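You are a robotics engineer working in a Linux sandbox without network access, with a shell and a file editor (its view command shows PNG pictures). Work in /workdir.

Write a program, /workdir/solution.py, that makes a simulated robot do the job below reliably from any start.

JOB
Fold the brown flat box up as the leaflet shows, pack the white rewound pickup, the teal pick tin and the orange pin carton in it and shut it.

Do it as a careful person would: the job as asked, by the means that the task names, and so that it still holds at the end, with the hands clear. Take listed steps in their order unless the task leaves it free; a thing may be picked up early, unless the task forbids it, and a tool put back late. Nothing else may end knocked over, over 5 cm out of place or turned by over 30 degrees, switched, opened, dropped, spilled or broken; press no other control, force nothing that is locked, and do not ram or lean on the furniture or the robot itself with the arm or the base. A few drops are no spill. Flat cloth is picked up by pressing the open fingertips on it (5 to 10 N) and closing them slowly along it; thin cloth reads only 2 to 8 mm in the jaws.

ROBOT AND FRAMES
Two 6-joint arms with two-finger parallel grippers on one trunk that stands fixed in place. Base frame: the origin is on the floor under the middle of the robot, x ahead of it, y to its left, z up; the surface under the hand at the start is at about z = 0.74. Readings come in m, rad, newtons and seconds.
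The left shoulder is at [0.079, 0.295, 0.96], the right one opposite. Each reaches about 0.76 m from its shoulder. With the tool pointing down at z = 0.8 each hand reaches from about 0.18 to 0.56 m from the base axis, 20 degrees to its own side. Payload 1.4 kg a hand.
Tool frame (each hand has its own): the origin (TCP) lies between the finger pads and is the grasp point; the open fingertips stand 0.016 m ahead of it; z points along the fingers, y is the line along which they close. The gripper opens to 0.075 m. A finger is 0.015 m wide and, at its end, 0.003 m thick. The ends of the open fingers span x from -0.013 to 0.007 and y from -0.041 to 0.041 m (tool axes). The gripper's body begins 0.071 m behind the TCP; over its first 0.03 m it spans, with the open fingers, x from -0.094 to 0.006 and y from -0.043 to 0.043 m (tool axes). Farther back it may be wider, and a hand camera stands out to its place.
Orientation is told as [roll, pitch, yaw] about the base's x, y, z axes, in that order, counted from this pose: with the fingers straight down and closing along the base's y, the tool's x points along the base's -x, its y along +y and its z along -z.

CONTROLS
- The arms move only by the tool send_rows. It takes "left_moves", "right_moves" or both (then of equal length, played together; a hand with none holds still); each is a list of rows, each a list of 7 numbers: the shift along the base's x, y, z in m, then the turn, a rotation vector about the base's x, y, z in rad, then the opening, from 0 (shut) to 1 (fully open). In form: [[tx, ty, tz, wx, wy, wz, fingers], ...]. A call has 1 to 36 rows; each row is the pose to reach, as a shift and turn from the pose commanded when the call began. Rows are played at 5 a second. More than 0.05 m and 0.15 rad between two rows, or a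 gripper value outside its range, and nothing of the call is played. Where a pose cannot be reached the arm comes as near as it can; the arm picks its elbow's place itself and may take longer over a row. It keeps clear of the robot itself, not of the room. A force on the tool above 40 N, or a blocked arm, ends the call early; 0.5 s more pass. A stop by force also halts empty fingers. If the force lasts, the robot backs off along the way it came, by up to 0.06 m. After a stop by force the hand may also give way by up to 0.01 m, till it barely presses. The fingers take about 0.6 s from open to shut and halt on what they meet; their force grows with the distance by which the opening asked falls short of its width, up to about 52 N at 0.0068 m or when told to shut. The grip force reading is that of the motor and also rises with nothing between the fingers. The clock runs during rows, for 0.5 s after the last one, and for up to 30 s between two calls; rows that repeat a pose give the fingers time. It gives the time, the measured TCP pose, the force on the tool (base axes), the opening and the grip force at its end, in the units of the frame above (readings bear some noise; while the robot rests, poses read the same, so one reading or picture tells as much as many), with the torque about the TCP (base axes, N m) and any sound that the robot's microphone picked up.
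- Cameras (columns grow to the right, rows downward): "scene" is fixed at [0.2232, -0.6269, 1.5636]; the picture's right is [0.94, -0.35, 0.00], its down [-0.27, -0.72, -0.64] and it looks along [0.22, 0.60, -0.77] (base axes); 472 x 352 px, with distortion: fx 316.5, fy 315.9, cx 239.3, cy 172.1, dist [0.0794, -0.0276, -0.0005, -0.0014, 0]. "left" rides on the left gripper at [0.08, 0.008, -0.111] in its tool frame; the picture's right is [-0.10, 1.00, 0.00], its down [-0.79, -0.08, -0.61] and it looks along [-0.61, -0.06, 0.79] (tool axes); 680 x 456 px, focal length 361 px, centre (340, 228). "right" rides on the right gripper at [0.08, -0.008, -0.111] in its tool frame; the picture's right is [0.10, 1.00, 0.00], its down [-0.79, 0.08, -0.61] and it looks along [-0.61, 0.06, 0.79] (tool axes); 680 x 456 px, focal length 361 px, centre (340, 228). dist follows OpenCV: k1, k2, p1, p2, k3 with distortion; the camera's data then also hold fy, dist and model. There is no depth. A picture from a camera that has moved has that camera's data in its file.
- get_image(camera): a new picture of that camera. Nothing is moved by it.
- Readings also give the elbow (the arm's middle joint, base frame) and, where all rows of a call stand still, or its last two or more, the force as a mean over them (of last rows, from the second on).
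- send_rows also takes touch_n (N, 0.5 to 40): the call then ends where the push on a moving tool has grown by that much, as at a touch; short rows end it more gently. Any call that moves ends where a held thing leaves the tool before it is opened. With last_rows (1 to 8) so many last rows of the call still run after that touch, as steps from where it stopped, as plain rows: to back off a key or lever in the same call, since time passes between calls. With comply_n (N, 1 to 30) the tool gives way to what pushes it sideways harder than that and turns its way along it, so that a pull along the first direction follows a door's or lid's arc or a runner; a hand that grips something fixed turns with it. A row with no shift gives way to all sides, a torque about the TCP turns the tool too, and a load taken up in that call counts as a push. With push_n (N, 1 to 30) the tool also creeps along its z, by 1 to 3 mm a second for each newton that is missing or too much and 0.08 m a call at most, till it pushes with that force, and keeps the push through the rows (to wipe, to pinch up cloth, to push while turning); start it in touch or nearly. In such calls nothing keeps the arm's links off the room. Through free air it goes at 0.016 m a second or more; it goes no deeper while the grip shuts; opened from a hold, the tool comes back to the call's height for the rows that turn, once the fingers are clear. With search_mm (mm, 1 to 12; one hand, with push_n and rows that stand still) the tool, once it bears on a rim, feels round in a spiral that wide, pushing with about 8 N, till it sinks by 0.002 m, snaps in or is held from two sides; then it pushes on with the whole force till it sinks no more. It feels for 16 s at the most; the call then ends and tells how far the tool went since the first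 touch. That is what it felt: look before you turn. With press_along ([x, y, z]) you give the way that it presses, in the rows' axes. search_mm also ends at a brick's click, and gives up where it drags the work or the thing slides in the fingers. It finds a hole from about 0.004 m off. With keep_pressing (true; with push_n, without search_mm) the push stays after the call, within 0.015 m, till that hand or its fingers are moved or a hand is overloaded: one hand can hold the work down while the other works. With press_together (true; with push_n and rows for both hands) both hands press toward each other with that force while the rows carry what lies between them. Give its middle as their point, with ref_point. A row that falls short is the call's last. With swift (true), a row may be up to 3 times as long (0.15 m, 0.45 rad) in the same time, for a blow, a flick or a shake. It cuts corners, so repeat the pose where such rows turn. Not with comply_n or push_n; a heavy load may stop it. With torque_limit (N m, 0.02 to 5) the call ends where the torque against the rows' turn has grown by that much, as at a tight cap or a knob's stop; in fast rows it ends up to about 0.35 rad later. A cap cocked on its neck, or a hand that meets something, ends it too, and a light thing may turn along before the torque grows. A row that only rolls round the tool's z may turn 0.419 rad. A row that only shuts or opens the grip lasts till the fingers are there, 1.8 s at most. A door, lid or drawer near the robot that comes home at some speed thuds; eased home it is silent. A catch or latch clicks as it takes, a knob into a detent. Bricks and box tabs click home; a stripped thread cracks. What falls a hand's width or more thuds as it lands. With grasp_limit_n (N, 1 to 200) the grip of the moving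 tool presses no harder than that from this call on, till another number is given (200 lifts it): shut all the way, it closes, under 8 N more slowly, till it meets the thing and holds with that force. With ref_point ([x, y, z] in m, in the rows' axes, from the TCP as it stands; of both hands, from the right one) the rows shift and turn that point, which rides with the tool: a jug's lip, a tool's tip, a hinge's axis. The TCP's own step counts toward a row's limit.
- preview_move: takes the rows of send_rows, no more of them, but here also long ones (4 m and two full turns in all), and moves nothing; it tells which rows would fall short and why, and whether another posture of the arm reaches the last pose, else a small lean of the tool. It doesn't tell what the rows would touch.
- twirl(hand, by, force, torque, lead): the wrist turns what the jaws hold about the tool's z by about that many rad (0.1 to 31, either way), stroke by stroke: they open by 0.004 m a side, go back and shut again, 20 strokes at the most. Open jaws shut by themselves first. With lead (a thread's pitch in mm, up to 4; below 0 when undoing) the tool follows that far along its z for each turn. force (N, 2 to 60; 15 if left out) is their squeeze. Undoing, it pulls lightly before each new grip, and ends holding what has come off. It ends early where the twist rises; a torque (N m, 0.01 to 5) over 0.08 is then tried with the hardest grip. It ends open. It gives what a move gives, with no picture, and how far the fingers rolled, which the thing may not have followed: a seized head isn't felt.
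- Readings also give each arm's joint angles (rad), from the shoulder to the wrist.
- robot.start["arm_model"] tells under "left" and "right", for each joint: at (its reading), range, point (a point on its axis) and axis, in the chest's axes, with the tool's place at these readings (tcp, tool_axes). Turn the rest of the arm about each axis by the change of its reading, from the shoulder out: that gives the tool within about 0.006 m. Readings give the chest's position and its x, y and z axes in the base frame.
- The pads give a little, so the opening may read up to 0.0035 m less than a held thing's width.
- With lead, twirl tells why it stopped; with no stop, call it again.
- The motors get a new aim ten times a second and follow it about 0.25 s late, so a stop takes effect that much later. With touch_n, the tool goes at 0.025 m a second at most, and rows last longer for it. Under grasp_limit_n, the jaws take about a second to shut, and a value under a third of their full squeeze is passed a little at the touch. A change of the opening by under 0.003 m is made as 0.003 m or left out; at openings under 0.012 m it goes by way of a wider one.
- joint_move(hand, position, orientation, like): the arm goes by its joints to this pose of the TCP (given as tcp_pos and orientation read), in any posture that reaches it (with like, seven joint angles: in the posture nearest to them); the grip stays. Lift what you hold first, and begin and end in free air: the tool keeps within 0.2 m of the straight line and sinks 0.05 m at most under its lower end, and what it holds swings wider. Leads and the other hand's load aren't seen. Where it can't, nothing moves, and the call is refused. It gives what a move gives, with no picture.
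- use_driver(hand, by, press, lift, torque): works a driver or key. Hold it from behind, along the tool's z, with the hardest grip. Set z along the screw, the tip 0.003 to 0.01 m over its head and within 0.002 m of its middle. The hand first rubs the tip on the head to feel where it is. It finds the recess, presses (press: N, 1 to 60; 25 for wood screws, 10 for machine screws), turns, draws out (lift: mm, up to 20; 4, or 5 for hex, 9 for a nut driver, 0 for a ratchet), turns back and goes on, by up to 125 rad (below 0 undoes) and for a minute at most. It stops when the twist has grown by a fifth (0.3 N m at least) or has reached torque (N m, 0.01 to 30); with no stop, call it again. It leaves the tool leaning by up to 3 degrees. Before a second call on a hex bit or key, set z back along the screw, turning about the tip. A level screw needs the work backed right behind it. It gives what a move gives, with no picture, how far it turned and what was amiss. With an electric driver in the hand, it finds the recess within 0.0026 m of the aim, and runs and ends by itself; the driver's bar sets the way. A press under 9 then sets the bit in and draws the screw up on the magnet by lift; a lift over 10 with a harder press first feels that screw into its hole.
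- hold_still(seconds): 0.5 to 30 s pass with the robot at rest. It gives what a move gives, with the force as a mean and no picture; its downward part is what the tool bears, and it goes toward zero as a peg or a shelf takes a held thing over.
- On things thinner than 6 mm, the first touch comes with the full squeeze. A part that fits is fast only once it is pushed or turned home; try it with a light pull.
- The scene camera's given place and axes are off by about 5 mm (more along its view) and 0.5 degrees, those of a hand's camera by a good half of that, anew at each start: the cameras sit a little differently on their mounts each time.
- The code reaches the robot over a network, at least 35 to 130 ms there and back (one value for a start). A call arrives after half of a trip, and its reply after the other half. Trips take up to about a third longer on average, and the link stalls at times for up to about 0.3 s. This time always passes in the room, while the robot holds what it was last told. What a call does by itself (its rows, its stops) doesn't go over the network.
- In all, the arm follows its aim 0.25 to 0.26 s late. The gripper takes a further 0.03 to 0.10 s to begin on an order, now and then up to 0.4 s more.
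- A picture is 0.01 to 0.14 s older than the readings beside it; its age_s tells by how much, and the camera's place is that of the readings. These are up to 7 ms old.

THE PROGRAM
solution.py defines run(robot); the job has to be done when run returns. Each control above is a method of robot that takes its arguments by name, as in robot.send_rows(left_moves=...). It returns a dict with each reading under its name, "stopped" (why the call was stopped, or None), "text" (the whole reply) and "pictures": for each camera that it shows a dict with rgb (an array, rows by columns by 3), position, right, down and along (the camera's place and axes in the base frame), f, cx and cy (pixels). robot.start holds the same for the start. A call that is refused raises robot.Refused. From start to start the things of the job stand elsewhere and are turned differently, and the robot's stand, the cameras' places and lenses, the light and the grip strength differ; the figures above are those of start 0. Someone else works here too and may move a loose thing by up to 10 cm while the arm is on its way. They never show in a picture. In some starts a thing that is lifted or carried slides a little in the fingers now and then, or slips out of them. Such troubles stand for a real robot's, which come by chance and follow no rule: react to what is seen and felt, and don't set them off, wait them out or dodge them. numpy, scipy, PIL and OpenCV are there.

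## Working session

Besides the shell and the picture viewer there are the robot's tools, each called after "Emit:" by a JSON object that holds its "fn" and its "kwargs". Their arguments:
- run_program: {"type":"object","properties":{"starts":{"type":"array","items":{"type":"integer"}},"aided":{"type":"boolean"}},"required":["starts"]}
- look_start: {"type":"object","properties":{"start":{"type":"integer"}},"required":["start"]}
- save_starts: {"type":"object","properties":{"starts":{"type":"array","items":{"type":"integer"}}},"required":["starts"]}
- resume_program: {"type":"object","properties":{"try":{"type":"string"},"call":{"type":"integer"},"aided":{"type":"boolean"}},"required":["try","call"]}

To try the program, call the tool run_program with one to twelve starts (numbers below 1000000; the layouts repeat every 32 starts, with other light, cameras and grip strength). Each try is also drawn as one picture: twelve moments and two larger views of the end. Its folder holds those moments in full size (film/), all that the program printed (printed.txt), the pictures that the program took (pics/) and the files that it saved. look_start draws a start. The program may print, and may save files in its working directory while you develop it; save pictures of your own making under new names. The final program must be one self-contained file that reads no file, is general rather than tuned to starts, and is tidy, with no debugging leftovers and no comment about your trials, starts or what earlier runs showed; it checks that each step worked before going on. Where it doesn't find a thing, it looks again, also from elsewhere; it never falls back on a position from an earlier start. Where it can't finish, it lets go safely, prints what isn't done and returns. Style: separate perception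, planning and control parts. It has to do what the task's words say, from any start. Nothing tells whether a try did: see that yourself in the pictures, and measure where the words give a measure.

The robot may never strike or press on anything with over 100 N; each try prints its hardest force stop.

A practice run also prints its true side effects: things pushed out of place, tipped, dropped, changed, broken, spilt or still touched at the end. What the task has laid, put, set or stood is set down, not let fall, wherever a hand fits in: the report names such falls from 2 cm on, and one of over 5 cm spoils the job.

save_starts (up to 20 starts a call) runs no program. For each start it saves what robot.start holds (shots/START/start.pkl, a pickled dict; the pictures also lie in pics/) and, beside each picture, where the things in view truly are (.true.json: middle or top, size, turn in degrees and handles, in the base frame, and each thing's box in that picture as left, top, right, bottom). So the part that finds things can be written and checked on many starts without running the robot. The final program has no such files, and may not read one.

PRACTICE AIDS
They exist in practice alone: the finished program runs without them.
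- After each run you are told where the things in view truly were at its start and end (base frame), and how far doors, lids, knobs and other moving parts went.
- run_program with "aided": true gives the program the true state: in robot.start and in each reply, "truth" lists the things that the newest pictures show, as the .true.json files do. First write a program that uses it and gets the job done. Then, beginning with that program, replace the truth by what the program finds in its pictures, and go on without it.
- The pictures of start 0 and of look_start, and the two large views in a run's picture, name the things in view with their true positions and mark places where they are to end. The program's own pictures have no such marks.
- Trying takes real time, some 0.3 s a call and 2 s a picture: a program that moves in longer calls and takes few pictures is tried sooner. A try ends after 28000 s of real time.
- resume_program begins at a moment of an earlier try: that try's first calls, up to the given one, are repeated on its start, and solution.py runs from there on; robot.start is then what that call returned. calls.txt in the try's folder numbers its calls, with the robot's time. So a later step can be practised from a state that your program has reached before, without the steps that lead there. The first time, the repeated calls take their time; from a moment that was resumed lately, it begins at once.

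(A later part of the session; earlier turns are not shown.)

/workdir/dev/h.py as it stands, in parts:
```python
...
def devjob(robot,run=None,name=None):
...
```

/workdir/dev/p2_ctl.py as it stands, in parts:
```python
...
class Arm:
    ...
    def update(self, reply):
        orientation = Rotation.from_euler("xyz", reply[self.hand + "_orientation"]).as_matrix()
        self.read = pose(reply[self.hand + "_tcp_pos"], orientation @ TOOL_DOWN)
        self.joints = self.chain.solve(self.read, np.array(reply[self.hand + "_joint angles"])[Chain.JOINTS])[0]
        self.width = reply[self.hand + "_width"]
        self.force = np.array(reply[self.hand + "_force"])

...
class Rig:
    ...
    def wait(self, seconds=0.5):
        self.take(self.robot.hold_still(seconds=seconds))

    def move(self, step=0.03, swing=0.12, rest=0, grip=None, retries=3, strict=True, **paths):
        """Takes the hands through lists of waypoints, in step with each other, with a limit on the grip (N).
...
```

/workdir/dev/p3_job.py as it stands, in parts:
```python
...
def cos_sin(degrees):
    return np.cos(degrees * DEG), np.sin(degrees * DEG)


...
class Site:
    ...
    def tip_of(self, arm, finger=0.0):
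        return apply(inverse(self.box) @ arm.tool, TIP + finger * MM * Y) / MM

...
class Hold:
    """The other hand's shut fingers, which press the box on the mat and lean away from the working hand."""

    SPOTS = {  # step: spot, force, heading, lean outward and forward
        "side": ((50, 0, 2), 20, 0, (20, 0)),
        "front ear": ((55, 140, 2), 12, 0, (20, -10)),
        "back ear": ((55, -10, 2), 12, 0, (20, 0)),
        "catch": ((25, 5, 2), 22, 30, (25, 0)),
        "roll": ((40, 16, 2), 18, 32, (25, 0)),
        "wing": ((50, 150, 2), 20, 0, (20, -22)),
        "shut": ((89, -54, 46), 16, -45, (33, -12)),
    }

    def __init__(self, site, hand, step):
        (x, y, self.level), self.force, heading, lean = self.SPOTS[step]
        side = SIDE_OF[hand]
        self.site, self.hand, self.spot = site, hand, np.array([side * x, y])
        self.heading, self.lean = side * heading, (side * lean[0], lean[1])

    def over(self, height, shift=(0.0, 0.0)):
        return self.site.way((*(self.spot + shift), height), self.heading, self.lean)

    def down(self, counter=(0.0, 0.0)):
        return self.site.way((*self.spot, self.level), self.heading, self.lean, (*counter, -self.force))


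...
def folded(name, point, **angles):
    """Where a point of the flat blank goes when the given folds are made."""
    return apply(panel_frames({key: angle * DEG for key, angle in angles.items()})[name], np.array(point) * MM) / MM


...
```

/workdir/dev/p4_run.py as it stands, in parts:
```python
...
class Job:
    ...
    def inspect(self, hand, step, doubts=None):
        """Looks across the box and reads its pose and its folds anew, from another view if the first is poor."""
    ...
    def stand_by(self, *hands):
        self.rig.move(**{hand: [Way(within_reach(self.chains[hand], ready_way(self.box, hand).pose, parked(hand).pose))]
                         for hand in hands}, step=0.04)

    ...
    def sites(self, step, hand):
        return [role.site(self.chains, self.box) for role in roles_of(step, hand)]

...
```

```bash
cd /workdir; cat dev/p1_vis.py; cat dev/h.py; cat tmp/sol_full.py; cat tmp/short.sh
```

```text
from p0_geo import *  # DEV
# ============================================================================
# Perception
# ============================================================================

UNSEEN_EDGE = 0.15


class Shot:
    """A picture with its camera's pose in the base frame."""

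    def __init__(self, picture, hand=None, joints=None):
        self.hand, self.joints = hand, joints
        axes = np.array([picture["right"], picture["down"], picture["along"]], float).T
        self.told = pose(picture["position"], Rotation.from_matrix(axes).as_matrix())
        self.camera = self.told
        self.focal = np.array([picture["f"], picture.get("fy", picture["f"])])
        self.centre = np.array([picture["cx"], picture["cy"]]) - 0.5
        self.distortion = picture.get("dist")
        self.rgb = cv2.GaussianBlur(np.asarray(picture["rgb"], np.float32), (0, 0), 0.7)
        self.light = self.rgb.mean(-1)
        logs = np.log(self.rgb + 4)
        self.warmth = logs[..., 0] - logs[..., 2]
        self.green = logs[..., 1] - (logs[..., 0] + logs[..., 2]) / 2
        self.hidden = np.zeros(self.light.shape, np.uint8)

    def hide_gripper(self, tool, width):
        """Marks the part of the picture that the camera's own gripper covers."""
        fingers = finger_edges(width)
        finger = np.r_[fingers[len(fingers) // 2:], np.array([(7, 27, -45), (7, 27, -71), (7, 0, -71)]) * MM + width / 2 * Y]
        for part in (finger, finger * [1, -1, 1], GRIPPER_BODY):
            pixels = self.pixels(apply(inverse(self.told) @ tool, part))
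            cv2.fillConvexPoly(self.hidden, cv2.convexHull(np.int32(np.clip(pixels, -2000, 2000))), 1)
        self.hidden = cv2.dilate(self.hidden, np.ones((11, 11), np.uint8))

    def tints(self):
        """Warmth, green and lightness, each against that of the grey mat."""
        grey = ((np.abs(self.warmth) < 0.27) & (np.abs(self.green) < 0.07) & (self.light > 70) & (self.light < 185)
                & (self.hidden == 0))
        warmth, green, light = (np.median(image[grey]) if grey.any() else usual
                                for image, usual in ((self.warmth, 0), (self.green, 0), (self.light, 120)))
        return self.warmth - warmth, self.green - green, self.light / light

    def on_level(self, pixel, height):
        """The point at a height that a pixel of an undistorted picture shows."""
        ray = self.camera[:3, :3] @ [*((pixel - self.centre) / self.focal), 1.0]
        return self.camera[:3, 3] + ray * (height - self.camera[2, 3]) / min(ray[2], -1e-3)

    def pixels(self, points):
        """Pixels of points given in the camera's frame."""
        flat = points[..., :2] / np.maximum(points[..., 2:], 0.01)
        if self.distortion is not None:
            k1, k2, p1, p2, k3 = self.distortion
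            a, b = np.clip(flat[..., 0], -1.1, 1.1), np.clip(flat[..., 1], -1.1, 1.1)
            r2 = a * a + b * b
            gain = 1 + k1 * r2 + k2 * r2 ** 2 + k3 * r2 ** 3
            flat = np.stack([a * gain + 2 * p1 * a * b + p2 * (r2 + 2 * a * a),
                             b * gain + p1 * (r2 + 2 * b * b) + 2 * p2 * a * b], -1)
        return flat * self.focal + self.centre

    def project(self, points):
        return self.pixels(apply(inverse(self.camera), points))

    def inside(self, pixels, border=1):
        height, width = self.light.shape
        return ((pixels[..., 0] >= border) & (pixels[..., 0] <= width - 1 - border)
                & (pixels[..., 1] >= border) & (pixels[..., 1] <= height - 1 - border))

    def cut_edges(self):
        """From 0 where the picture is smooth, over a little on a plain line, to 1 on the dark flutes of cut card."""
        light = np.log(self.light + 10)
        slope = np.linalg.norm([cv2.Sobel(image, cv2.CV_32F, *order) / 8 for image in (light, self.warmth)
                                for order in ((1, 0), (0, 1))], axis=0)
        flutes = cv2.morphologyEx(light, cv2.MORPH_BLACKHAT, np.ones((7, 7), np.uint8)) * (self.warmth > 0.25)
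        strength = 0.3 * np.minimum(slope / 0.08, 1) + 0.7 * np.minimum(flutes / 0.3, 1)
        return np.where(self.hidden > 0, UNSEEN_EDGE, cv2.GaussianBlur(strength, (0, 0), 1.2))

    def card_evidence(self):
        """+1 where the picture shows card, -1 where it shows something else, 0 where the robot may hide it."""
        card = (self.warmth > 0.3) & (self.warmth < 0.95) & (self.green > 0.0) & (self.green < 0.25)
        return np.where((self.light < 55) | (self.hidden > 0), 0.0, np.where(card, 1.0, -1.0)).astype(np.float32)


def sample(image, pixels):
    return map_coordinates(image, [pixels[..., 1], pixels[..., 0]], order=1, cval=0.0)


def box_template(angles, eye, cell, size):
    """What the box covers of the table as +1 with a rim of -1, for an eye given in the box's frame."""
    mask, frames = np.zeros((size, size), np.uint8), panel_frames(angles)
    for name, panel in PANELS.items():
        corners = apply(frames[name], np.c_[panel.outline, np.full(len(panel.outline), CARD)])
        shadow = eye + (corners - eye) * (eye[2] - CARD) / np.maximum(eye[2] - corners[:, 2:], 0.05)
        cv2.fillPoly(mask, [np.round((shadow[:, :2] / cell + size // 2) * 16).astype(np.int32)], 1, shift=4)
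    width = 2 * int(round(0.016 / cell)) + 1
    kernel = cv2.getStructuringElement(cv2.MORPH_ELLIPSE, (width, width))
    rim = cv2.dilate(mask, kernel) - mask
    core = cv2.erode(mask, kernel)
    return mask - 0.6 * core.astype(np.float32) - rim


def search_box(shots, guess, angles, reach, turns, cell=0.004):
    """The box's pose by a template search on the table's plane, within a reach and some turns of a guess."""
    size, centre, yaws = 2 * int(0.28 / cell) + 1, guess[:2, 3], yaw_of(guess) + turns * DEG
    steps = np.arange(-int(reach / cell) - size // 2, int(reach / cell) + size // 2 + 1) * cell
    xs, ys = np.meshgrid(centre[0] + steps, centre[1] + steps)
    ground = np.stack([xs, ys, np.full_like(xs, TABLE_Z + CARD)], -1)
    evidence = sum(sample(shot.card_evidence(), shot.project(ground)) for shot in shots)
    evidence = np.clip(evidence, -1, 1).astype(np.float32)
    template = box_template(angles, apply(inverse(guess), shots[0].camera[:3, 3]), cell, size).astype(np.float32)
    best = (-np.inf, None)
    for yaw in yaws:
        warp = cv2.getRotationMatrix2D((size // 2, size // 2), -yaw / DEG, 1.0)
        scores = cv2.matchTemplate(evidence, cv2.warpAffine(template, warp, (size, size)), cv2.TM_CCORR)
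        row, column = np.unravel_index(scores.argmax(), scores.shape)
        if scores[row, column] > best[0]:
            place = row + size // 2, column + size // 2
            best = (scores[row, column], on_table(xs[place], ys[place], yaw))
    return best[1]


def rim_points(step=4 * MM):
    """Points along every panel's rim: the panel, the point, the outward direction and whether the rim is cut there."""
    names, points, normals, cut = [], [], [], []
    loops = [(name, panel.outline, panel.creases, 1) for name, panel in PANELS.items()]
    for name, loop, creases, way in loops + [("floor", slot, (), -1) for slot in SLOTS]:
        ends = np.roll(loop, -1, 0)
        way *= np.sign(np.sum(loop[:, 0] * ends[:, 1] - loop[:, 1] * ends[:, 0]))
        for index, (a, b) in enumerate(zip(loop, ends)):
            length = np.linalg.norm(b - a)
            count = int((length - 4 * MM) / step)
            along = (b - a) / length
            for distance in 2 * MM + (np.arange(count) + 0.5) / max(count, 1) * (length - 4 * MM):
                names.append(name)
                points.append([*(a + distance * along), CARD / 2])
                normals.append([way * along[1], -way * along[0], 0])
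                cut.append(index not in creases)
    return np.array(names), np.array(points), np.array(normals), np.array(cut)


RIM_NAMES, RIM_POINTS, RIM_NORMALS, RIM_CUT = rim_points()


def fold_points(frames, names, points):
    result = np.empty_like(points)
    for name in set(names):
        chosen = names == name
        result[chosen] = apply(frames[name], points[chosen])
    return result


def draw_box(shot, view, frames):
    """The box's silhouette, where view is the box's pose in the camera's frame."""
    mask = np.zeros(shot.light.shape, np.uint8)

    def corners(name, loop, height):
        points = apply(view @ frames[name], np.c_[loop, np.full(len(loop), height)])
        return np.round(np.clip(shot.pixels(points), -4000, 4000) * 16).astype(np.int32)

    for name, panel in PANELS.items():
        low, high = corners(name, panel.outline, 0.0), corners(name, panel.outline, CARD)
        for face in (low, high):
            cv2.fillPoly(mask, [face], 1, shift=4)
        for i in range(len(low)):
            cv2.fillConvexPoly(mask, np.array([low[i - 1], low[i], high[i], high[i - 1]]), 1, shift=4)
        if name == "floor":
            for slot in SLOTS:
                cv2.fillPoly(mask, [corners(name, slot, CARD)], 0, shift=4)
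    return mask


def steepest(lines, steps, index):
    """Where each line, sampled at half-pixel steps, falls most steeply in the three pixels after an index."""
    window = np.clip(index[:, None] + np.arange(-1, 8), 0, len(steps) - 1)
    fall = np.maximum(-np.diff(np.take_along_axis(lines, window, 1), axis=1), 0) ** 2 + 1e-9
    return steps[index + 3] + (fall @ (np.arange(-3.5, 4) * 0.5)) / fall.sum(1)


def softened(errors, span):
    """Residuals in which matches that are off by much of the searched span count little."""
    return 0.7 * np.sign(errors) * np.sqrt(np.log1p((6 * errors / span) ** 2))


class Matches:
    """Where a picture shows the card's border near the silhouette of the box as believed."""

    def __init__(self, shot, view, angles, span):
        frames = panel_frames(angles)

        def pixels(points):
            return shot.pixels(apply(view, fold_points(frames, RIM_NAMES, points)))

        middle = pixels(RIM_POINTS)
        along = unit(pixels(RIM_POINTS + 1e-4 * np.cross(Z, RIM_NORMALS)) - middle + 1e-9)
        normal = np.c_[along[:, 1], -along[:, 0]]
        normal *= np.sign(np.sum(normal * (pixels(RIM_POINTS + 1e-4 * RIM_NORMALS) - middle), 1))[:, None]
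        face = np.sign(np.sum(normal * (pixels(RIM_POINTS + 1e-4 * Z) - middle), 1))
        points = RIM_POINTS + face[:, None] * Z * CARD / 2
        here = pixels(points)
        steps = np.arange(-span - 3, span + 3.01, 0.5)
        lines = here[:, None] + normal[:, None] * steps[:, None]
        depth = apply(view, fold_points(frames, RIM_NAMES, points))[:, 2]
        free = sample(draw_box(shot, view, frames).astype(np.float32), here + 2.5 * normal) < 0.1
        usable = free & shot.inside(lines).all(1) & (depth > 0.04) & (sample(shot.hidden, here) == 0)

        warmth, light = sample(shot.warmth, lines), sample(shot.light, lines)
        drop = warmth[:, :-6] - warmth[:, 6:]
        lit = np.minimum(light[:, :-6], light[:, 6:]) > 42
        weight = np.exp(-0.5 * (steps[3:-3] / (1.2 * span)) ** 2)
        index = np.clip((drop * lit * weight).argmax(1), 1, drop.shape[1] - 2)
        rows = np.arange(len(index))
        found = usable & lit[rows, index] & (drop[rows, index] > 0.15) & (warmth[rows, index] < 1.1)
        offset = steepest(sample(shot.rgb[..., 0] - shot.rgb[..., 2], lines), steps, index)

        self.shot = shot
        self.expected = RIM_NAMES[usable & (light[:, len(steps) // 2] > 42)]
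        self.names, self.points, self.normal = RIM_NAMES[found], points[found], normal[found]
        self.target = (here + normal * offset[:, None])[found]

    def errors(self, view, angles):
        points = fold_points(panel_frames(angles), self.names, self.points)
        return np.sum((self.shot.pixels(apply(view, points)) - self.target) * self.normal, 1)


def nudged(frame, change):
    """A frame turned and shifted in its own axes."""
    return frame @ pose(change[3:6], turn(change[:3]))


class BoxFit:
    """The box's pose and fold angles, fitted to its silhouette in one picture.

    spread holds the uncertainty of the turn and the shift in the box's axes; loose maps the folds that
    may have moved to their uncertainty.
    """

    def __init__(self, shot, box, angles, spread, loose=None, spans=(20, 14, 9, 6, 4, 3)):
        loose = loose or {}
        scale = np.r_[spread, list(loose.values())]
        view = inverse(shot.camera) @ box

        def state(x):
            change = x * scale
            bent = {name: angles.get(name, 0.0) + step for name, step in zip(loose, change[6:])}
            return nudged(view, change), {**angles, **bent}

        x = np.zeros(len(scale))
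        for span in spans:
            matches = Matches(shot, *state(x), span)
            solution = least_squares(lambda x: np.r_[softened(matches.errors(*state(x)), span), x], x, max_nfev=15)
            x = solution.x
        self.shot = shot
        self.view, self.angles = state(x)
        self.box = shot.camera @ self.view
        self.information = (solution.jac.T @ solution.jac / np.outer(scale, scale))[:6, :6]
        self.agreeing = matches.names[np.abs(matches.errors(self.view, self.angles)) < 1.2]
        self.expected = matches.expected
        self.count = len(self.agreeing)
        self.share = self.count / max(len(self.expected), 1)


def branch(name):
    """A panel and all that hang on it."""
    return [name] + [far for near, panel in PANELS.items() if panel.parent == name for far in branch(near)]


def scan_fold(shot, view, angles, name, choices):
    """The angle of a fold at which the box best covers the card in a picture, with its cut edges on sharp lines."""
    evidence, edges = shot.card_evidence(), shot.cut_edges()
    chosen = np.isin(RIM_NAMES, branch(name)) & RIM_CUT
    area = cv2.contourArea(np.float32(PANELS[name].outline * shot.focal[0] / np.linalg.norm(view[:3, 3])))
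    scores = []
    for angle in choices:
        frames = panel_frames({**angles, name: angle})
        pixels = shot.pixels(apply(view, fold_points(frames, RIM_NAMES[chosen], RIM_POINTS[chosen])))
        sharp = np.where(shot.inside(pixels), sample(edges, pixels), UNSEEN_EDGE)
        scores.append(sharp.mean() + 0.5 * evidence[draw_box(shot, view, frames) > 0].sum() / area)
    shot.scores = scores  # DEV
    return choices[np.argmax(scores)]


def read_box(shot, box, angles, loose, doubts):
    """The best fit of the box near where it was, or failing that within a hand's breadth.

    Loose folds may have moved a little; doubts maps those that may be anywhere to their ranges. All in degrees.
    """
    angles = {name: angle * DEG for name, angle in angles.items()}
    loose = {name: 6 * DEG for name in (*loose, *doubts)}
    spread = np.array([0.015, 0.015, 0.04, 0.006, 0.006, 0.002])
    fit = BoxFit(shot, box, angles, spread, loose)
    if fit.share < 0.8:
        found = search_box([shot], box, angles, 0.13, np.arange(-45, 46, 3))
        fit = max(fit, BoxFit(shot, found, angles, spread, loose), key=lambda fit: fit.count)
    if not doubts:
        return fit
    angles = dict(fit.angles)
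    for name, (low, high) in doubts.items():
        angles[name] = scan_fold(shot, fit.view, angles, name, np.arange(low, high + 1, 2) * DEG)
    return BoxFit(shot, on_table(*fit.box[:2, 3], yaw_of(fit.box)), angles, spread, loose, spans=(9, 6, 4, 3))


class MountFit:
    """How a hand's camera truly sits on its mount, fitted to the outline of the hand's own fingertips."""

    SPREAD = np.array([0.005, 0.005, 0.005, 0.002, 0.002, 0.004])
    OUTLINE = np.array([(7, 10.7, -24), (7, 6.86, -15), (7, 5.41, -8), (7, 4.03, 0), (7, 2.08, 11), (7, 1.6, 12.15),
                        (7, 0.6, 12.15), (-8.65, 0, 11), (-18.3, 0, 0), (-27.2, 0, -14)]) * MM
    SAMPLES = (9, 7, 8, 11, 0, 4, 0, 11, 14)

    def __init__(self, shots, on_tool, width):
        light = np.mean([shot.light for shot in shots], 0)
        ends = np.array([(a + (b - a) * (k + 0.45) / count, a + (b - a) * (k + 0.55) / count) + width / 2 * Y
                         for a, b, count in zip(self.OUTLINE, self.OUTLINE[1:], self.SAMPLES) for k in range(count)])
        ends = np.r_[ends, ends[:, ::-1] * [1, -1, 1]]

        def pixels(x):
            return shots[0].pixels(apply(inverse(nudged(on_tool, x * self.SPREAD)), ends))

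        x = np.zeros(6)
        for span in (14, 10, 6, 3, 2):
            here, along = pixels(x).mean(1), unit(np.diff(pixels(x), axis=1)[:, 0])
            normal = np.c_[-along[:, 1], along[:, 0]]
            steps = np.arange(-span - 3, span + 3.01, 0.5)
            lines = sample(light, here[:, None] + normal[:, None] * steps[:, None])
            rise = (lines[:, 6:] - lines[:, :-6]) * (lines[:, :-6] < 85)
            found = rise.max(1) > 22
            target = here + normal * steepest(-lines, steps, rise.argmax(1))[:, None]
            solution = least_squares(lambda x: np.r_[softened(dot(pixels(x).mean(1) - target, normal)[found], span), x], x)
            x = solution.x
        self.change, self.weight = x * self.SPREAD, np.linalg.qr(solution.jac)[1] / self.SPREAD
        self.share = np.mean(found & (np.abs(dot(pixels(x).mean(1) - target, normal)) < 0.7))


class Sighting:
    """An item's pose on the table, fitted to the outline of a patch of its colour."""

    DIRECTIONS = np.array([(np.cos(angle), np.sin(angle)) for angle in np.arange(24) * np.pi / 12])

    def __init__(self, shot, item, pixels, level):
        middle = shot.on_level(pixels.mean(0), level + item.coloured[:, 2].mean())
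        scale = np.linalg.norm(middle - shot.camera[:3, 3]) / shot.focal[0]
        reach = (pixels @ self.DIRECTIONS.T).max(0) + 0.5

        def placed(x):
            return pose((*(middle[:2] + 0.02 * x[:2]), level), turn(x[2] * Z))

        def residuals(x):
            errors = (shot.project(apply(placed(x), item.coloured)) @ self.DIRECTIONS.T).max(0) - reach
            return errors - np.clip(errors.mean(), -1.5, 1.5)

        yaw = min(np.arange(0, 180, 15) * DEG, key=lambda yaw: np.sum(residuals(np.array([0, 0, yaw])) ** 2))
        solution = least_squares(residuals, [0, 0, yaw], max_nfev=20)
        self.pose = placed(solution.x)
        self.doubt = (np.sqrt(np.mean(solution.fun ** 2)) + 0.5) * scale


def colour_masks(shot, name):
    """The pixels that surely have an item's colour, and masks that may each hold the whole of it."""
    warmth, green, light = shot.tints()
    if name == "pickup":
        white = (light > 1.42) & (np.abs(warmth) < 0.25) & (np.abs(green) < 0.08)
        return white, [white, white & (light > 1.6)]
    if name == "tin":
        teal = (warmth < -0.3) & (green > 0.17)
        return teal, [teal]
    red = (warmth / 2 - green > 0.33) & (light > 0.3)
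    return red & (warmth > 0.9), [red, (warmth > 0.45) | (light > 1.55)]


def sight(shot, name, level=TABLE_Z):
    """Every patch in a hand's picture that looks like an item and is seen whole."""
    sure, masks = colour_masks(shot, name)
    sightings = []
    for mask in masks:
        mask = cv2.morphologyEx(np.uint8(mask), cv2.MORPH_OPEN, np.ones((3, 3), np.uint8))
        mask = cv2.morphologyEx(mask, cv2.MORPH_CLOSE, np.ones((5, 5), np.uint8))
        for contour in cv2.findContours(mask, cv2.RETR_EXTERNAL, cv2.CHAIN_APPROX_NONE)[0]:
            pixels = contour[:, 0]
            whole = shot.inside(pixels, 3).all() and not shot.hidden[pixels[:, 1], pixels[:, 0]].any()
            if whole and 150 < cv2.contourArea(contour) < 40000:
                patch = cv2.fillPoly(np.zeros_like(mask), [contour], 1) > 0
                if sure[patch].mean() > 0.04:
                    sightings.append(Sighting(shot, ITEMS[name], pixels.astype(float), level))
    return [sighting for sighting in sightings if sighting.doubt < 2.2 * MM]


class Table:
    """Where the table bears more than the blank and the items, and where its near edge runs."""

    CELL = 4 * MM
    CORNER = np.array([0.0, -0.6])

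    def __init__(self, shots, box, items):
        xs, ys = np.meshgrid(np.arange(225), np.arange(300), indexing="ij")
        self.ground = ground = np.dstack([np.dstack([xs, ys]) * self.CELL + self.CORNER, np.full(xs.shape, TABLE_Z)])
        bare, seen = np.zeros((2, *xs.shape))
        for shot in shots:
            warmth, green, light = shot.tints()
            mat = (np.abs(warmth) < 0.15) & (np.abs(green) < 0.06) & (light > 0.55) & (light < 1.3)
            pixels = shot.project(ground)
            shown = sample(np.float32(shot.hidden == 0), pixels) * (apply(inverse(shot.camera), ground)[..., 2] > 0.05)
            bare += shown * sample(np.float32(mat), pixels)
            seen += shown
        blank = np.zeros(xs.shape, np.uint8)
        for panel in PANELS.values():
            cv2.fillPoly(blank, [self.cells(apply(box, np.c_[panel.outline, panel.outline[:, 0] * 0]))[:, ::-1]], 1)
        blank = cv2.dilate(blank, np.ones((5, 5), np.uint8)) > 0
        free = cv2.morphologyEx(np.uint8((bare > 0.45 * seen + 0.1) | blank), cv2.MORPH_OPEN, np.ones((5, 5), np.uint8))
        labels = cv2.connectedComponents(free, connectivity=4)[1]
        free = labels == labels[tuple(self.cells(box[:3, 3]))]
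        mat = free & ~blank
        columns = mat.any(0) & (np.abs(ground[0, :, 1] - box[1, 3]) < 0.3)
        self.edge = self.CORNER[0] + np.percentile(mat.argmax(0)[columns], 30) * self.CELL
        rows = mat.any(1) & (np.abs(ground[:, 0, 0] - self.edge - 0.2) < 0.15)
        left_edge = ground[0, -1, 1] - np.median(mat[:, ::-1].argmax(1)[rows]) * self.CELL
        free |= np.abs(ground[..., 1] - left_edge - 0.035) < 0.05
        for name, place in items.items():
            free |= ITEMS[name].distance(apply(inverse(place), ground)) < 16 * MM
        taken = np.uint8(~free & (ground[..., 0] > self.edge + 0.02))
        self.taken = cv2.morphologyEx(taken, cv2.MORPH_OPEN, np.ones((3, 3), np.uint8)) > 0

    def cells(self, points):
        return np.clip(np.round((points[..., :2] - self.CORNER) / self.CELL), 0, (224, 299)).astype(np.int32)


"""experiment harness"""
from p2_ctl import *
import pickle,os,time,sys
np.set_printoptions(precision=1,suppress=True,linewidth=220)
SIGN={'left':1,'right':-1}
class Log:
    def __init__(s,robot): s.r=robot; s.start=robot.start; s.Refused=robot.Refused; s.log=[('start',{},robot.start)]; s.n=0; s.truth={}; s.eat(robot.start)
    def eat(s,o):
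        s.fresh={t['name'].replace('brown flat box','').strip():t for t in o.get('truth') or []}; s.truth.update(s.fresh)
    def __getattr__(s,n):
        def f(**k):
            o=getattr(s.r,n)(**k); s.log.append((n,k,o)); s.n+=1; s.eat(o); return o
        return f
    def save(s): pickle.dump(s.log,open('log.pkl','wb'))
SHORT={'left side':'LS','right side':'RS','left front ear':'lfe','right front ear':'rfe','left back ear':'lbe','right back ear':'rbe','front wall':'FW','wall top':'top','inner wall':'IW','back wall':'BW','lid':'lid','lid flap':'flap','left lid wing':'lw','right lid wing':'rw'}
HIDE=set(); RECS=[]
def ck(rig,name,**extra):
    pickle.dump(dict(n=rig.robot.n,arms=rig.arms,extra=extra),open(f'ck_{name}.pkl','wb')); open('cks.txt','a').write(f'{name} {rig.robot.n}\n')
def restore(robot,run,name):
    d=pickle.load(open(f'/workdir/runs/{run}/ck_{name}.pkl','rb')); rig=Rig.__new__(Rig); rig.robot=robot; rig.arms=d['arms']; rig.heard=[]; rig.reply=robot.start; robot.n=d['n']
    for a in rig.arms.values():
        if not hasattr(a,'effort'): a.effort=np.zeros(3); a.aim=a.true_tool(a.chain.solve(a.told,a.joints)[0])
    return rig,d['extra']
def rep(rig,B,tag='',hands=HANDS):
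    f=rig.robot.fresh; s=f'[{rig.robot.n}] {tag}: '+' '.join(f"{v}={f[k]['now']:.0f}" for k,v in SHORT.items() if k in f and abs(f[k]['now'])>.5 and v not in HIDE)
    if '' in f: b=f['']; s+=f" box{(np.array(b['centre'])*1000).round().astype(int).tolist()} {b['yaw']:.0f} t{b['tilt']}"
    for h in hands:
        a=rig.arms[h]; s+=f" |{h[0]} tip{(apply(inverse(B)@a.tool,TIP)*1000).round(1).tolist()} P{(a.push@B[:3,:3]).round(1).tolist()} w{a.width*1000:.0f}"
    if rig.reply['stopped']: s+=' STOP '+rig.reply['stopped']
    if rig.heard: s+=' '+str(rig.heard); rig.heard=[]
    print(s)
def park(h): return hand_pose((.27,SIGN[h]*.33,.96),-SIGN[h]*.3)
def views(h,c):
    s=SIGN[h]
    return [hand_pose((c[0]-.03,c[1]+s*.10,.89),-s*.9,(0,s*.15)),hand_pose((c[0]-.07,c[1]+s*.03,.92),0),hand_pose((c[0]-.06,c[1]+s*.03,.87),-s*.3,(-.35,0)),hand_pose((c[0]-.04,c[1]-s*.04,.87),s*.7,(0,s*.3))]
def hp(B,tip,yaw=0,lean=(0,0),finger=0):
    """box frame, mm & degrees; yaw 0 = slanted edge toward lid"""
    return B@hand_pose(np.array(tip)*MM,(yaw+90)*DEG,np.array(lean)*DEG,finger*MM)
def W(B,tip,yaw=0,lean=(0,0),f=(0,0,0),w=0,finger=0):
    return Way(hp(B,tip,yaw,lean,finger),None if w is None else w*MM,B[:3,:3]@np.array(f,float))
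def main(go):
    def run(robot):
        robot=Log(robot); out=sys.stdout; sys.stdout=open('log.txt','w',buffering=1)
        try: go(robot)
        except (GiveUp,Setback) as e: print('GIVEUP',e)
        finally:
            robot.save(); sys.stdout=out; print(open('log.txt').read().splitlines()[-1][:150])
    return run
NAMES={'left side':'left side','right side':'right side','left front ear':'left front ear','right front ear':'right front ear','left back ear':'left back ear','right back ear':'right back ear','front':'front wall','top':'wall top','inner':'inner wall','back':'back wall','lid':'lid','flap':'lid flap','left wing':'left lid wing','right wing':'right lid wing'}
def true_angles(robot): return {k:robot.truth[v]['now']*DEG for k,v in NAMES.items() if v in robot.truth}
def refit(rig,h,B,angles,loose,spread=(.02,.02,.04,.005,.005,.002)):
    s=rig.look(h); f=BoxFit(s,B,{k:v*DEG for k,v in angles.items()},np.array(spread),{k:v*DEG for k,v in loose.items()},spans=(20,14,9,6,4,3))
    t=rig.robot.truth['']; Bn=on_table(*f.box[:2,3],yaw_of(f.box))
    print(f'  fit n{f.count} s{f.share:.2f}',(f.box[:3,3]*1000).round(1),round(yaw_of(f.box)/DEG,1),'true',t['centre'],t['yaw'],{k:round(f.angles[k]/DEG) for k in loose})
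    return Bn,f
def devjob(robot,run=None,name=None):
    import p4_run
    class J(p4_run.Job):
        def note(s,tag,*hands): rep(s.rig,s.box,f"{s.rig.reply.get('time',0):.0f}s {tag}",hands)
        def ck(s,name): ck(s.rig,name,B=s.box,state={k:v for k,v in s.__dict__.items() if k!='rig'})
        def record(s,step,loose,doubts,fit):
            r=s.rig.robot; tr={k:round(v/DEG) for k,v in true_angles(r).items()}; t=r.truth.get('')
            RECS.append(dict(i=len(r.log)-1,step=step,box=s.box,angles=dict(s.angles),loose=loose,doubts=doubts,truth=tr,tbox=t and truebox(r),hand=fit.shot.hand,arm=pickle.dumps(s.rig.arms[fit.shot.hand])))
            pickle.dump(RECS,open('recs.pkl','wb'))
            off=(apply(inverse(s.box),fit.box[:3,3])/MM).round(1).tolist()
            print(f'  [{r.n}] fit {step} {fit.shot.hand[0]} n{fit.count} s{fit.share:.2f} d{off} {wrap(yaw_of(fit.box)-yaw_of(s.box))/DEG:.1f}',
                  ' '.join(f"{SHORT[NAMES[k]]}{'?' if k in doubts else ''}={fit.angles[k]/DEG:.0f}/{tr.get(k)}" for k in dict.fromkeys([*doubts,*loose]) if k in doubts or abs(fit.angles[k]/DEG-tr.get(k,0))>5))
    j=J(robot)
    if run:
        j.rig,e=restore(robot,run,name); j.__dict__.update(e.get('state',{})); j.box=e['B']
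    return j

def truebox(robot):
    t=robot.truth['']; return on_table(t['centre'][0],t['centre'][1],t['yaw']*DEG)

FRONT_DONE={'left side':90,'right side':90,'left front ear':90,'right front ear':90,'left back ear':84,'right back ear':84,'front':89.5,'top':81,'inner':98}

def logged_shots(run,ckname='cal'):
    log=pickle.load(open(f'/workdir/runs/{run}/log.pkl','rb')); d=pickle.load(open(f'/workdir/runs/{run}/ck_{ckname}.pkl','rb'))
    rig=Rig.__new__(Rig); rig.arms=d['arms']; rig.heard=[]; out=[]
    for n,k,o in log[1:]:
        if n=='get_image':
            if k['camera']!='scene': out.append(rig.shot_of(k['camera'],o['pictures'][k['camera']]))
        elif 'left_tcp_pos' in o: rig.take(o)
    return rig,out,d['extra']['B']
import sys; sys.path.insert(0,'/workdir/dev')
from h import *
@main
def run(robot):
    j=devjob(robot); j.begin(); j.ck('s0')
    while j.stages: j.next_stage()
    j.stand_by(*HANDS)
    print('DONE')
#!/bin/bash
# usage: short.sh run pattern
f=/workdir/runs/$1/log.txt; [ -f $f ] || f=/workdir/runs/$1/printed.txt
sed -E 's/ (LS|RS)=(89|9[0-3]) / /g; s/ (LS|RS)=(89|9[0-3]) / /g; s/ (lfe|rfe|lbe|rbe)=(8[0-9]|90)\b//g; s/ box\[[^]]*\] -?[0-9]+ t0//' $f | grep -E "${2:-.}" | cut -c1-${3:-170}
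```

View /workdir/start0/pics/000_scene.png

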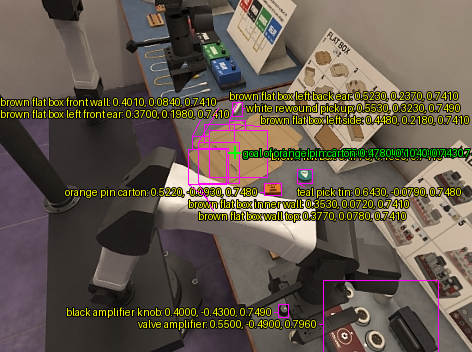

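```bash
cd /workdir; ls runs | tail -12; cat runs/062_start23/log.txt | cut -c1-200; cat dev/t_k.py; ls tmp | head -80
```

```text
057_start7
058_start0
058_start1
058_start2
058_start3
059_start16
059_start2
059_start23
059_start7
060_start23
061_start23
062_start23
0 -4 9
  push [-0.0, 0.3, 1.2] -91.0 tip [ -89.4 -135.9    2.4] slip 0.2 F [-4.9  3.1  3.9]
  arc 4 [3.7, 0.3, -0.1] -91.0 tip [ -89.3 -135.6    7.3] slip -0.4 F [-6.  -1.9 -4.2]
  arc 12 [10.0, 2.5, 1.2] -90.0 tip [ -89.  -134.5   19. ] slip 0.3 F [-9.6  0.9 -3.3]
  arc 15 [12.3, 3.9, 2.5] -90.0 tip [ -89.  -133.6   23.7] slip 0.1 F [-9.2 -2.8 -2.2]
  [122] fit catch l n178 s0.97 d[1.1, -1.8, 1.4] 0.1 
6 -4 9
  push [0.5, 0.9, 0.9] -90.0 tip [ -90.3 -137.7    2.4] slip -0.9 F [-10.1  -1.    7.6]
  arc 4 [3.9, 0.7, -0.0] -90.0 tip [ -89.7 -137.4    7.5] slip -0.9 F [-8.1  1.2 -2.7]
  arc 12 [10.7, 2.6, 1.3] -90.0 tip [ -90.  -135.6   19.2] slip -0.7 F [-8.  -0.9 -3.8]
  arc 15 [-0.0, 1.0, 1.1] -90.0 tip [ -69.4 -128.8   27.3] slip 23.6 F [ 0.5  1.2 -1.9]
  [132] fit catch l n175 s0.95 d[-0.9, -0.7, 1.1] 0.2 
11 -4 9
GIVEUP stopped in row 2 (right hand): the force on the tool passed its limit at 40 N (the readings are from after the stop); the commanded pose is now the measured one
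from h import *
D=[];T=[];W=[];E=[];Q=[]
for run in sys.argv[1:]:
    L=pickle.load(open(f'/workdir/runs/{run}/log.pkl','rb')); st=L[0][2]
    for h in HANDS:
        A=Arm(st,h); told=A.read
        for n,k,o in L[1:]:
            if 'time' not in o or n=='get_image': continue
            if h+'_moves' in k:
                r=np.array(k[h+'_moves'][-1]); told=pose(told[:3,3]+r[:3],turn(r[3:6])@told[:3,:3])
            A.update(o)
            if o['stopped']: told=A.read
            tool,P,ax=A.chain.links(A.joints); F=np.array(o[h+'_force']); M=np.array(o[h+'_wrist_torque'])
            T.append(-(np.cross(ax,tool[:3,3]-P)@F+ax@M)); D.append(A.chain.solve(told,A.joints)[0]-A.joints); W.append(np.r_[F,M]); E.append(told[:3,3]-A.read[:3,3]); Q.append(A.joints)
D,T,W,E,Q=map(np.array,(D,T,W,E,Q)); np.savez('/workdir/tmp/k.npz',D=D,T=T,W=W,E=E,Q=Q)
X1=np.c_[D,np.ones(len(D))]; C=np.linalg.lstsq(X1,T,rcond=None)[0]; print(C.T); print((T-X1@C).std(0)*10)
big=np.where(np.linalg.norm(W[:,:3],axis=1)>25)[0][::6]
for i in big: print('F',W[i,:3],'D',D[i]*1000,'T',T[i],'E',E[i]*1000)
a.png
a.txt
a0.png
a1.png
a2.png
a3.png
am.pkl
am0.py
am1.py
b.txt
b1.py
body.pkl
body.png
body.py
body2.py
body3.py
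body4.py
c.txt
c1.py
col2.py
d.txt
f.png
f1.py
f1.txt
f2.py
f2.txt
fing.py
fits.pkl
fits2.pkl
ik.py
it.py
it2.py
k.npz
l0.png
layouts.pkl
m.png
m2.png
m_scene0.png
m_scene1.png
mf.py
offsets.pkl
pk.py
pl.py
s0.png
sc12.png
sc20.png
sc30.png
sc4.png
sc5.png
sc8.png
short.sh
sol_full.py
top0.png
top1.png
top2.py
```

```bash
cd /workdir
sed -i 's/"side": ((50, 0, 2), 20, 0/"side": ((50, 0, 2), 17, 0/; s/"catch": ((25, 5, 2), 22, 30/"catch": ((25, 5, 2), 17, 30/; s/"roll": ((40, 16, 2), 18, 32/"roll": ((40, 16, 2), 16, 32/; s/"wing": ((50, 150, 2), 20, 0/"wing": ((50, 150, 2), 17, 0/' dev/p3_job.py
cat > solution.py <<'E'
import sys; sys.path.insert(0,'/workdir/dev')
from h import *
from p3_job import *
@main
def run(robot):
    j=devjob(robot,'059_start23','catch6_0'); rig=j.rig; hand='left'; arm=rig.arms[hand]
    j.angles.update({'left side':92,'right side':92})
    for lean,head,press,w,top in ((12,-4,9,60,15),(12,-4,6,60,15),(20,-4,6,40,15),(12,-4,4,60,15),(12,-4,10,60,84)):
        site,held=j.sites('catch',hand); hold=Hold(held,'right','catch')
        def way(g,y,z,p,l=(0,0)): return site.way((-(91.7-.33*p+g),y,z),-head,(-lean,0),(p,*l),w,w/2)
        def pr(tag,z0=0):
            f=robot.truth; a=[f[k]['now'] for k in ('front wall','wall top','inner wall')]; t=site.tip_of(arm,w/2)
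            hgt=folded('inner',(0,-138,1.5),front=a[0],top=a[1],inner=a[2])[2]-1.5
            print(' ',tag,a,f['']['yaw'],'tip',t,'slip',round(t[2]-z0-hgt,1),'F',arm.force@j.box[:3,:3],'H',rig.arms['right'].force@j.box[:3,:3])
        print(lean,head,press,w)
        rig.move(left=[way(9,-138,100,0),way(9,-138,12,0)],right=[hold.over(100),hold.over(12)])
        rig.move(left=[way(9,-138,-4,0)],right=[hold.down()],step=.008)
        h=site.tip_of(arm,w/2)[2]; counter=hold.down((-.5*press,0))
        rig.move(left=[way(9,-138,h,0,(0,-2)),way(3,-138,h,3,(0,-2)),way(0,-138,h,press+2,(0,-3)),way(0,-138,h,press,(0,-1))],right=[counter],step=.005); pr('push',h)
        z0=site.tip_of(arm,w/2)[2]
        for aa in ((0,4),(8,12),(15,),(18,24,30),(36,42,48),(54,60,66),(72,78,84)):
            if aa[-1]>top: break
            rig.move(left=[way(0,-56.6-81*np.cos(a*DEG),z0+81*np.sin(a*DEG),press,min(a/4,4.1)*np.array(cos_sin(a))[::-1]) for a in aa]); pr(f'arc {aa[-1]}',z0)
            if abs(site.tip_of(arm,w/2)[0])<78: break
        if top>20:
            rig.wait(3); pr('held',z0)
            rig.move(left=[way(0,-56.6-81*np.cos(a*DEG),z0+81*np.sin(a*DEG),press) for a in (72,60,50)]); pr('back',z0)
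        _,y,z=site.tip_of(arm,w/2)
        rig.move(left=[way(0,y,z,0),way(10,y,z+3,0),way(10,y,z+70,0)],right=[hold.down(),hold.over(2),hold.over(90)])
        j.stand_by('right'); j.inspect('left','catch'); pr('end')
E
```

```text
(no output)
```

Emit:
{"fn": "resume_program", "kwargs": {"try": "059_start23", "call": 112, "aided": true}}

```text
start 23: the program ran to its end; ended at 443 s after 53 calls; force stops 0; side effects: none; picture: runs/063_start23/film.png
truly, at the start (base frame, m): brown flat box middle [0.388, -0.02, 0.741], turned -92.0 degrees; white rewound pickup middle [0.276, 0.185, 0.749], turned 19.0 degrees; brown flat box inside top [0.39, -0.02, 0.743], turned -92.0 degrees; teal pick tin middle [0.32, -0.238, 0.748], turned 25.0 degrees; orange pin carton middle [0.537, -0.254, 0.748], turned -43.0 degrees; brown flat box left front ear middle [0.311, 0.1, 0.741], turned to -0.0 degrees (shut 90.0, open 0.0); brown flat box inner wall middle [0.261, -0.016, 0.741], turned to -0.0 degrees (shut 90.0, open 0.0); brown flat box wall top middle [0.285, -0.017, 0.741], turned to -0.0 degrees (shut 90.0, open 0.0); brown flat box front wall middle [0.31, -0.018, 0.741], turned to -0.0 degrees (shut 90.0, open 0.0); brown flat box left side middle [0.392, 0.098, 0.741], turned to 0.0 degrees (shut 90.0, open 0.0); brown flat box right front ear middle [0.304, -0.136, 0.741], turned to -0.0 degrees (shut 90.0, open 0.0); brown flat box right side middle [0.384, -0.138, 0.741], turned to 0.0 degrees (shut 90.0, open 0.0); brown flat box left back ear middle [0.469, 0.095, 0.741], turned to 0.0 degrees (shut 90.0, open 0.0); brown flat box back wall middle [0.466, -0.023, 0.741], turned to -0.0 degrees (shut 90.0, open 0.0); brown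 flat box right back ear middle [0.462, -0.14, 0.741], turned to 0.0 degrees (shut 90.0, open 0.0); small valve middle [0.358, -0.379, 0.778], turned -90.0 degrees
truly, at the end (base frame, m): brown flat box middle [0.387, -0.02, 0.741], turned -89.0 degrees; white rewound pickup middle [0.276, 0.185, 0.749], turned 19.0 degrees; brown flat box inside top [0.389, -0.02, 0.743], turned -89.0 degrees; teal pick tin middle [0.32, -0.238, 0.748], turned 25.0 degrees; orange pin carton middle [0.537, -0.254, 0.748], turned -43.0 degrees; brown flat box right side middle [0.389, -0.115, 0.763], turned to 92.0 degrees (shut 90.0, open 0.0); brown flat box left front ear middle [0.332, 0.049, 0.763], turned to 86.9 degrees (shut 90.0, open 0.0); brown flat box left side middle [0.386, 0.077, 0.763], turned to 90.7 degrees (shut 90.0, open 0.0); brown flat box right front ear middle [0.334, -0.089, 0.762], turned to 87.9 degrees (shut 90.0, open 0.0); brown flat box inner wall middle [0.263, -0.021, 0.763], turned to 1.2 degrees (shut 90.0, open 0.0); brown flat box wall top middle [0.286, -0.021, 0.755], turned to 0.9 degrees (shut 90.0, open 0.0); brown flat box front wall middle [0.31, -0.021, 0.748], turned to 16.8 degrees (shut 90.0, open 0.0); brown flat box right back ear middle [0.443, -0.09, 0.762], turned to 87.1 degrees (shut 90.0, open 0.0); brown flat box left back ear middle [0.442, 0.053, 0.763], turned to 82.9 degrees (shut 90.0, open 0.0); small valve middle [0.42, -0.379, 0.778], turned -90.0 degrees; small valve middle [0.482, -0.379, 0.778], turned -90.0 degrees
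truly, parts that move: brown flat box left front ear turns from 90 (shut) to 0 (open) degrees: -0 at the start, -0 to 86.9 on the way, 86.9 at the end; brown flat box inner wall turns from 90 (shut) to 0 (open) degrees: -0 at the start, -0 to 3.8 on the way, 1.2 at the end; brown flat box wall top turns from 90 (shut) to 0 (open) degrees: -0 at the start, -0 to 5.6 on the way, 0.9 at the end; brown flat box front wall turns from 90 (shut) to 0 (open) degrees: -0 at the start, -0 to 33.2 on the way, 16.8 at the end; brown flat box left side turns from 90 (shut) to 0 (open) degrees: 0 at the start, 0 to 92 on the way, 90.7 at the end; brown flat box right front ear turns from 90 (shut) to 0 (open) degrees: -0 at the start, -0 to 88 on the way, 87.9 at the end; brown flat box right side turns from 90 (shut) to 0 (open) degrees: 0 at the start, 0 to 92.1 on the way, 92 at the end; brown flat box left back ear turns from 90 (shut) to 0 (open) degrees: 0 at the start, 0 to 82.9 on the way, 82.9 at the end
  end [16.8, 0.9, 1.2] -89.0 tip [-70.6 -30.  164. ] slip 139.2 F [ 1.7  2.5 -0.1] H [ 0.   1.5 -1.5]
```

```bash
cd /workdir; cat runs/063_start23/log.txt | cut -c1-200
```

```text
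12 -4 9 60
  push [0.0, -0.0, 0.4] -91.0 tip [ -86.5 -135.5    3.6] slip 1.5 F [-5.4  2.4  1.1] H [ 8.5  2.8 30.6]
  arc 4 [5.4, 0.0, 0.4] -91.0 tip [ -86.4 -135.3   10.9] slip -0.5 F [-7.  -1.5 -3. ] H [ 7.2  3.  30.5]
  arc 12 [-0.0, 1.0, 1.3] -90.0 tip [ -62.1 -127.1   26.6] slip 21.7 F [-0.3 -0.1 -0.8] H [ 8.9  1.7 30.1]
  [121] fit catch l n173 s0.95 d[1.0, -1.7, 1.2] -0.1 
  end [0.0, 1.0, 1.3] -90.0 tip [-70.3 -29.9 163. ] slip 161.6 F [ 0.1 -0.1 -0.8] H [ 0.4  1.7 -0.4]
12 -4 6 60
  push [0.0, 1.0, 1.2] -90.0 tip [ -87.9 -136.5    3.1] slip -0.1 F [-6.6 -1.4  3.1] H [ 7.2  1.1 28.5]
  arc 4 [4.5, 1.0, 1.2] -90.0 tip [ -87.9 -136.4    9.7] slip -1.1 F [-5.3  0.6 -2.2] H [ 6.8  1.3 30. ]
  arc 12 [12.7, 4.2, 2.8] -90.0 tip [ -87.7 -134.2   22.8] slip -2.3 F [-6.2  0.1 -5.2] H [ 6.8  0.8 28.8]
  arc 15 [15.5, 5.4, 3.8] -90.0 tip [ -87.8 -132.9   27.1] slip -3.1 F [-7.4 -1.4 -3. ] H [ 7.4  0.5 29.8]
  [131] fit catch l n174 s0.98 d[-0.6, 0.2, 1.0] 0.1 LS=84/92
  end [0.0, 0.5, 0.8] -90.0 tip [-71.  -29.9 164.1] slip 163.4 F [2.9 2.1 1.7] H [ 0.1  3.  -0.7]
20 -4 6 40
  push [0.0, 0.1, 0.6] -90.0 tip [ -88.7 -137.4    3.8] slip 1.1 F [-5.8  2.7  5.4] H [ 4.7  2.3 30.4]
  arc 4 [3.4, 0.1, 0.6] -90.0 tip [ -88.5 -136.7    9. ] slip -0.1 F [-5.7  1.5 -3.3] H [ 5.8  1.7 29.5]
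  arc 12 [11.5, 3.0, 1.8] -90.0 tip [ -88.4 -135.1   22.1] slip -0.9 F [-7.3 -1.8 -5.1] H [ 7.7  1.5 29.4]
  arc 15 [13.5, 4.5, 3.2] -90.0 tip [ -88.5 -134.1   26.3] slip -1.1 F [-5.7 -1.5 -4.2] H [ 7.1  0.5 28.8]
  [141] fit catch l n176 s0.97 d[-0.2, -0.5, 1.2] 0.1 
  end [0.0, 0.5, 0.9] -90.0 tip [-71.  -39.5 164.2] slip 163.4 F [1.9 1.7 0.8] H [-0.8 -0.6 -0.3]
12 -4 4 60
  push [0.0, 0.5, 0.9] -90.0 tip [ -89.1 -136.7    3.3] slip 0.7 F [-3.9 -1.6  2. ] H [ 5.4  1.6 28.9]
  arc 4 [4.2, 0.5, 0.9] -90.0 tip [ -88.7 -136.     9.2] slip -0.9 F [-2.9 -0.4 -3.3] H [ 5.6  1.7 29.7]
  arc 12 [11.8, 3.5, 2.3] -90.0 tip [ -88.9 -134.4   21.1] slip -2.3 F [-3.3 -1.8 -3.1] H [ 6.1  1.3 29.1]
  arc 15 [14.2, 4.7, 3.2] -90.0 tip [ -89.1 -133.3   25.2] slip -2.7 F [-2.3 -0.7 -3.7] H [ 4.5  0.3 29.3]
  [151] fit catch l n172 s0.97 d[-0.1, -0.3, 1.1] 0.0 
  end [0.1, 0.5, 0.9] -90.0 tip [-69.6 -30.4 162.9] slip 161.9 F [-0.2  1.2 -0.1] H [ 0.4  2.  -0.5]
12 -4 10 60
  push [0.6, 0.5, 0.5] -90.0 tip [ -86.3 -137.1    3.9] slip 0.6 F [-8.8 -3.7  0.4] H [ 9.5  0.2 30.1]
  arc 4 [6.3, 0.6, 0.5] -90.0 tip [ -86.  -137.2   11.9] slip -1.6 F [-10.3  -1.2  -2.4] H [ 9.2  0.8 31. ]
  arc 12 [13.8, 4.1, 2.7] -90.0 tip [ -85.8 -135.1   24.2] slip -3.2 F [-7.6  1.3 -5.3] H [ 9.5  0.7 31. ]
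  arc 15 [16.7, 5.1, 3.5] -89.0 tip [ -85.5 -134.2   28.4] slip -3.9 F [-8.6 -2.3 -3.8] H [ 8.9  1.5 29.4]
  arc 30 [33.2, 5.6, 3.8] -89.0 tip [ -85.9 -125.    47.5] slip -5.6 F [-8.  -1.3 -4.3] H [ 8.6  0.6 30.3]
  arc 48 [16.8, 0.9, 1.2] -89.0 tip [-56.6 -92.8  71.3] slip 42.6 F [ 0.9  1.2 -0.3] H [ 9.6  1.3 30.9]
  held [16.8, 0.9, 1.2] -89.0 tip [-55.6 -93.2  71.6] slip 43.0 F [0.4 0.4 0.6] H [ 8.9  1.1 30.6]
  back [16.8, 0.9, 1.2] -89.0 tip [ -57.1 -101.7   71.7] slip 43.1 F [ 2.1  3.1 -0.3] H [ 8.   2.2 30.3]
  [165] fit catch l n144 s0.80 d[-2.2, -2.2, 8.2] 1.0 RS=98/92
  end [16.8, 0.9, 1.2] -89.0 tip [-70.6 -30.  164. ] slip 139.2 F [ 1.7  2.5 -0.1] H [ 0.   1.5 -1.5]
```

```bash
cd /workdir; cat > solution.py <<'E'
import sys; sys.path.insert(0,'/workdir/dev')
from h import *
from p3_job import *
@main
def run(robot):
    j=devjob(robot,'059_start23','catch6_0'); rig=j.rig; hand='left'; arm=rig.arms[hand]
    j.angles.update({'left side':92,'right side':92})
    w=72
    for beta,press,down,top in ((16,7,4,12),(16,7,6,12),(16,7,4,78)):
        site,held=j.sites('catch',hand); hold=Hold(held,'right','catch')
        def way(g,y,z,p,l=(0,0),a=0):
            c,s=cos_sin(a)
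            return site.way((-(91.7-.33*p+g),y,z),4+beta*s,(-beta*c,0),(p,*l),w,w/2)
        def pr(tag,z0=0):
            f=robot.truth; a=[f[k]['now'] for k in ('front wall','wall top','inner wall')]; t=site.tip_of(arm,w/2)
            hgt=folded('inner',(0,-138,1.5),front=a[0],top=a[1],inner=a[2])
            print(' ',tag,a,f['']['yaw'],'tip',t,'card',hgt[1:]+(0,z0-1.5),'F',arm.force@j.box[:3,:3],'H',rig.arms['right'].force@j.box[:3,:3])
        print(beta,press,down)
        rig.move(left=[way(9,-138,100,0),way(9,-138,12,0)],right=[hold.over(100),hold.over(12)])
        rig.move(left=[way(9,-138,-4,0)],right=[hold.down()],step=.008)
        h=site.tip_of(arm,w/2)[2]; counter=hold.down((-.5*press,0)); pr('touch',h)
        rig.move(left=[way(9,-138,h,0,(0,-1)),way(3,-138,h,3,(0,-2)),way(0,-138,h,press+3,(0,-down)),way(0,-138,h,press,(0,-down))],right=[counter],step=.005); pr('push',h)
        z0=site.tip_of(arm,w/2)[2]
        for aa in ((0,4,8,12),(18,24,30,36),(42,48,54),(60,66,72,78)):
            if aa[-1]>top: break
            rig.move(left=[way(0,-56.6-81*np.cos(a*DEG),z0+81*np.sin(a*DEG),press,min(a/4,4.1)*np.array(cos_sin(a))[::-1],a) for a in aa]); pr(f'arc {aa[-1]}',h)
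            if abs(site.tip_of(arm,w/2)[0])<78: break
        a=0
        if top>20:
            rig.wait(3); pr('held',h); a=45
            rig.move(left=[way(0,-56.6-81*np.cos(a*DEG),z0+81*np.sin(a*DEG),press,(0,0),a) for a in (70,60,50,45)]); pr('back',h)
        _,y,z=site.tip_of(arm,w/2)
        rig.move(left=[way(0,y,z,0,a=a),way(10,y,z+3,0,a=a),way(10,y,z+70,0,a=a)],right=[hold.down(),hold.over(2),hold.over(90)])
        j.stand_by('right'); j.inspect('left','catch'); pr('end')
E
```

```text
(no output)
```

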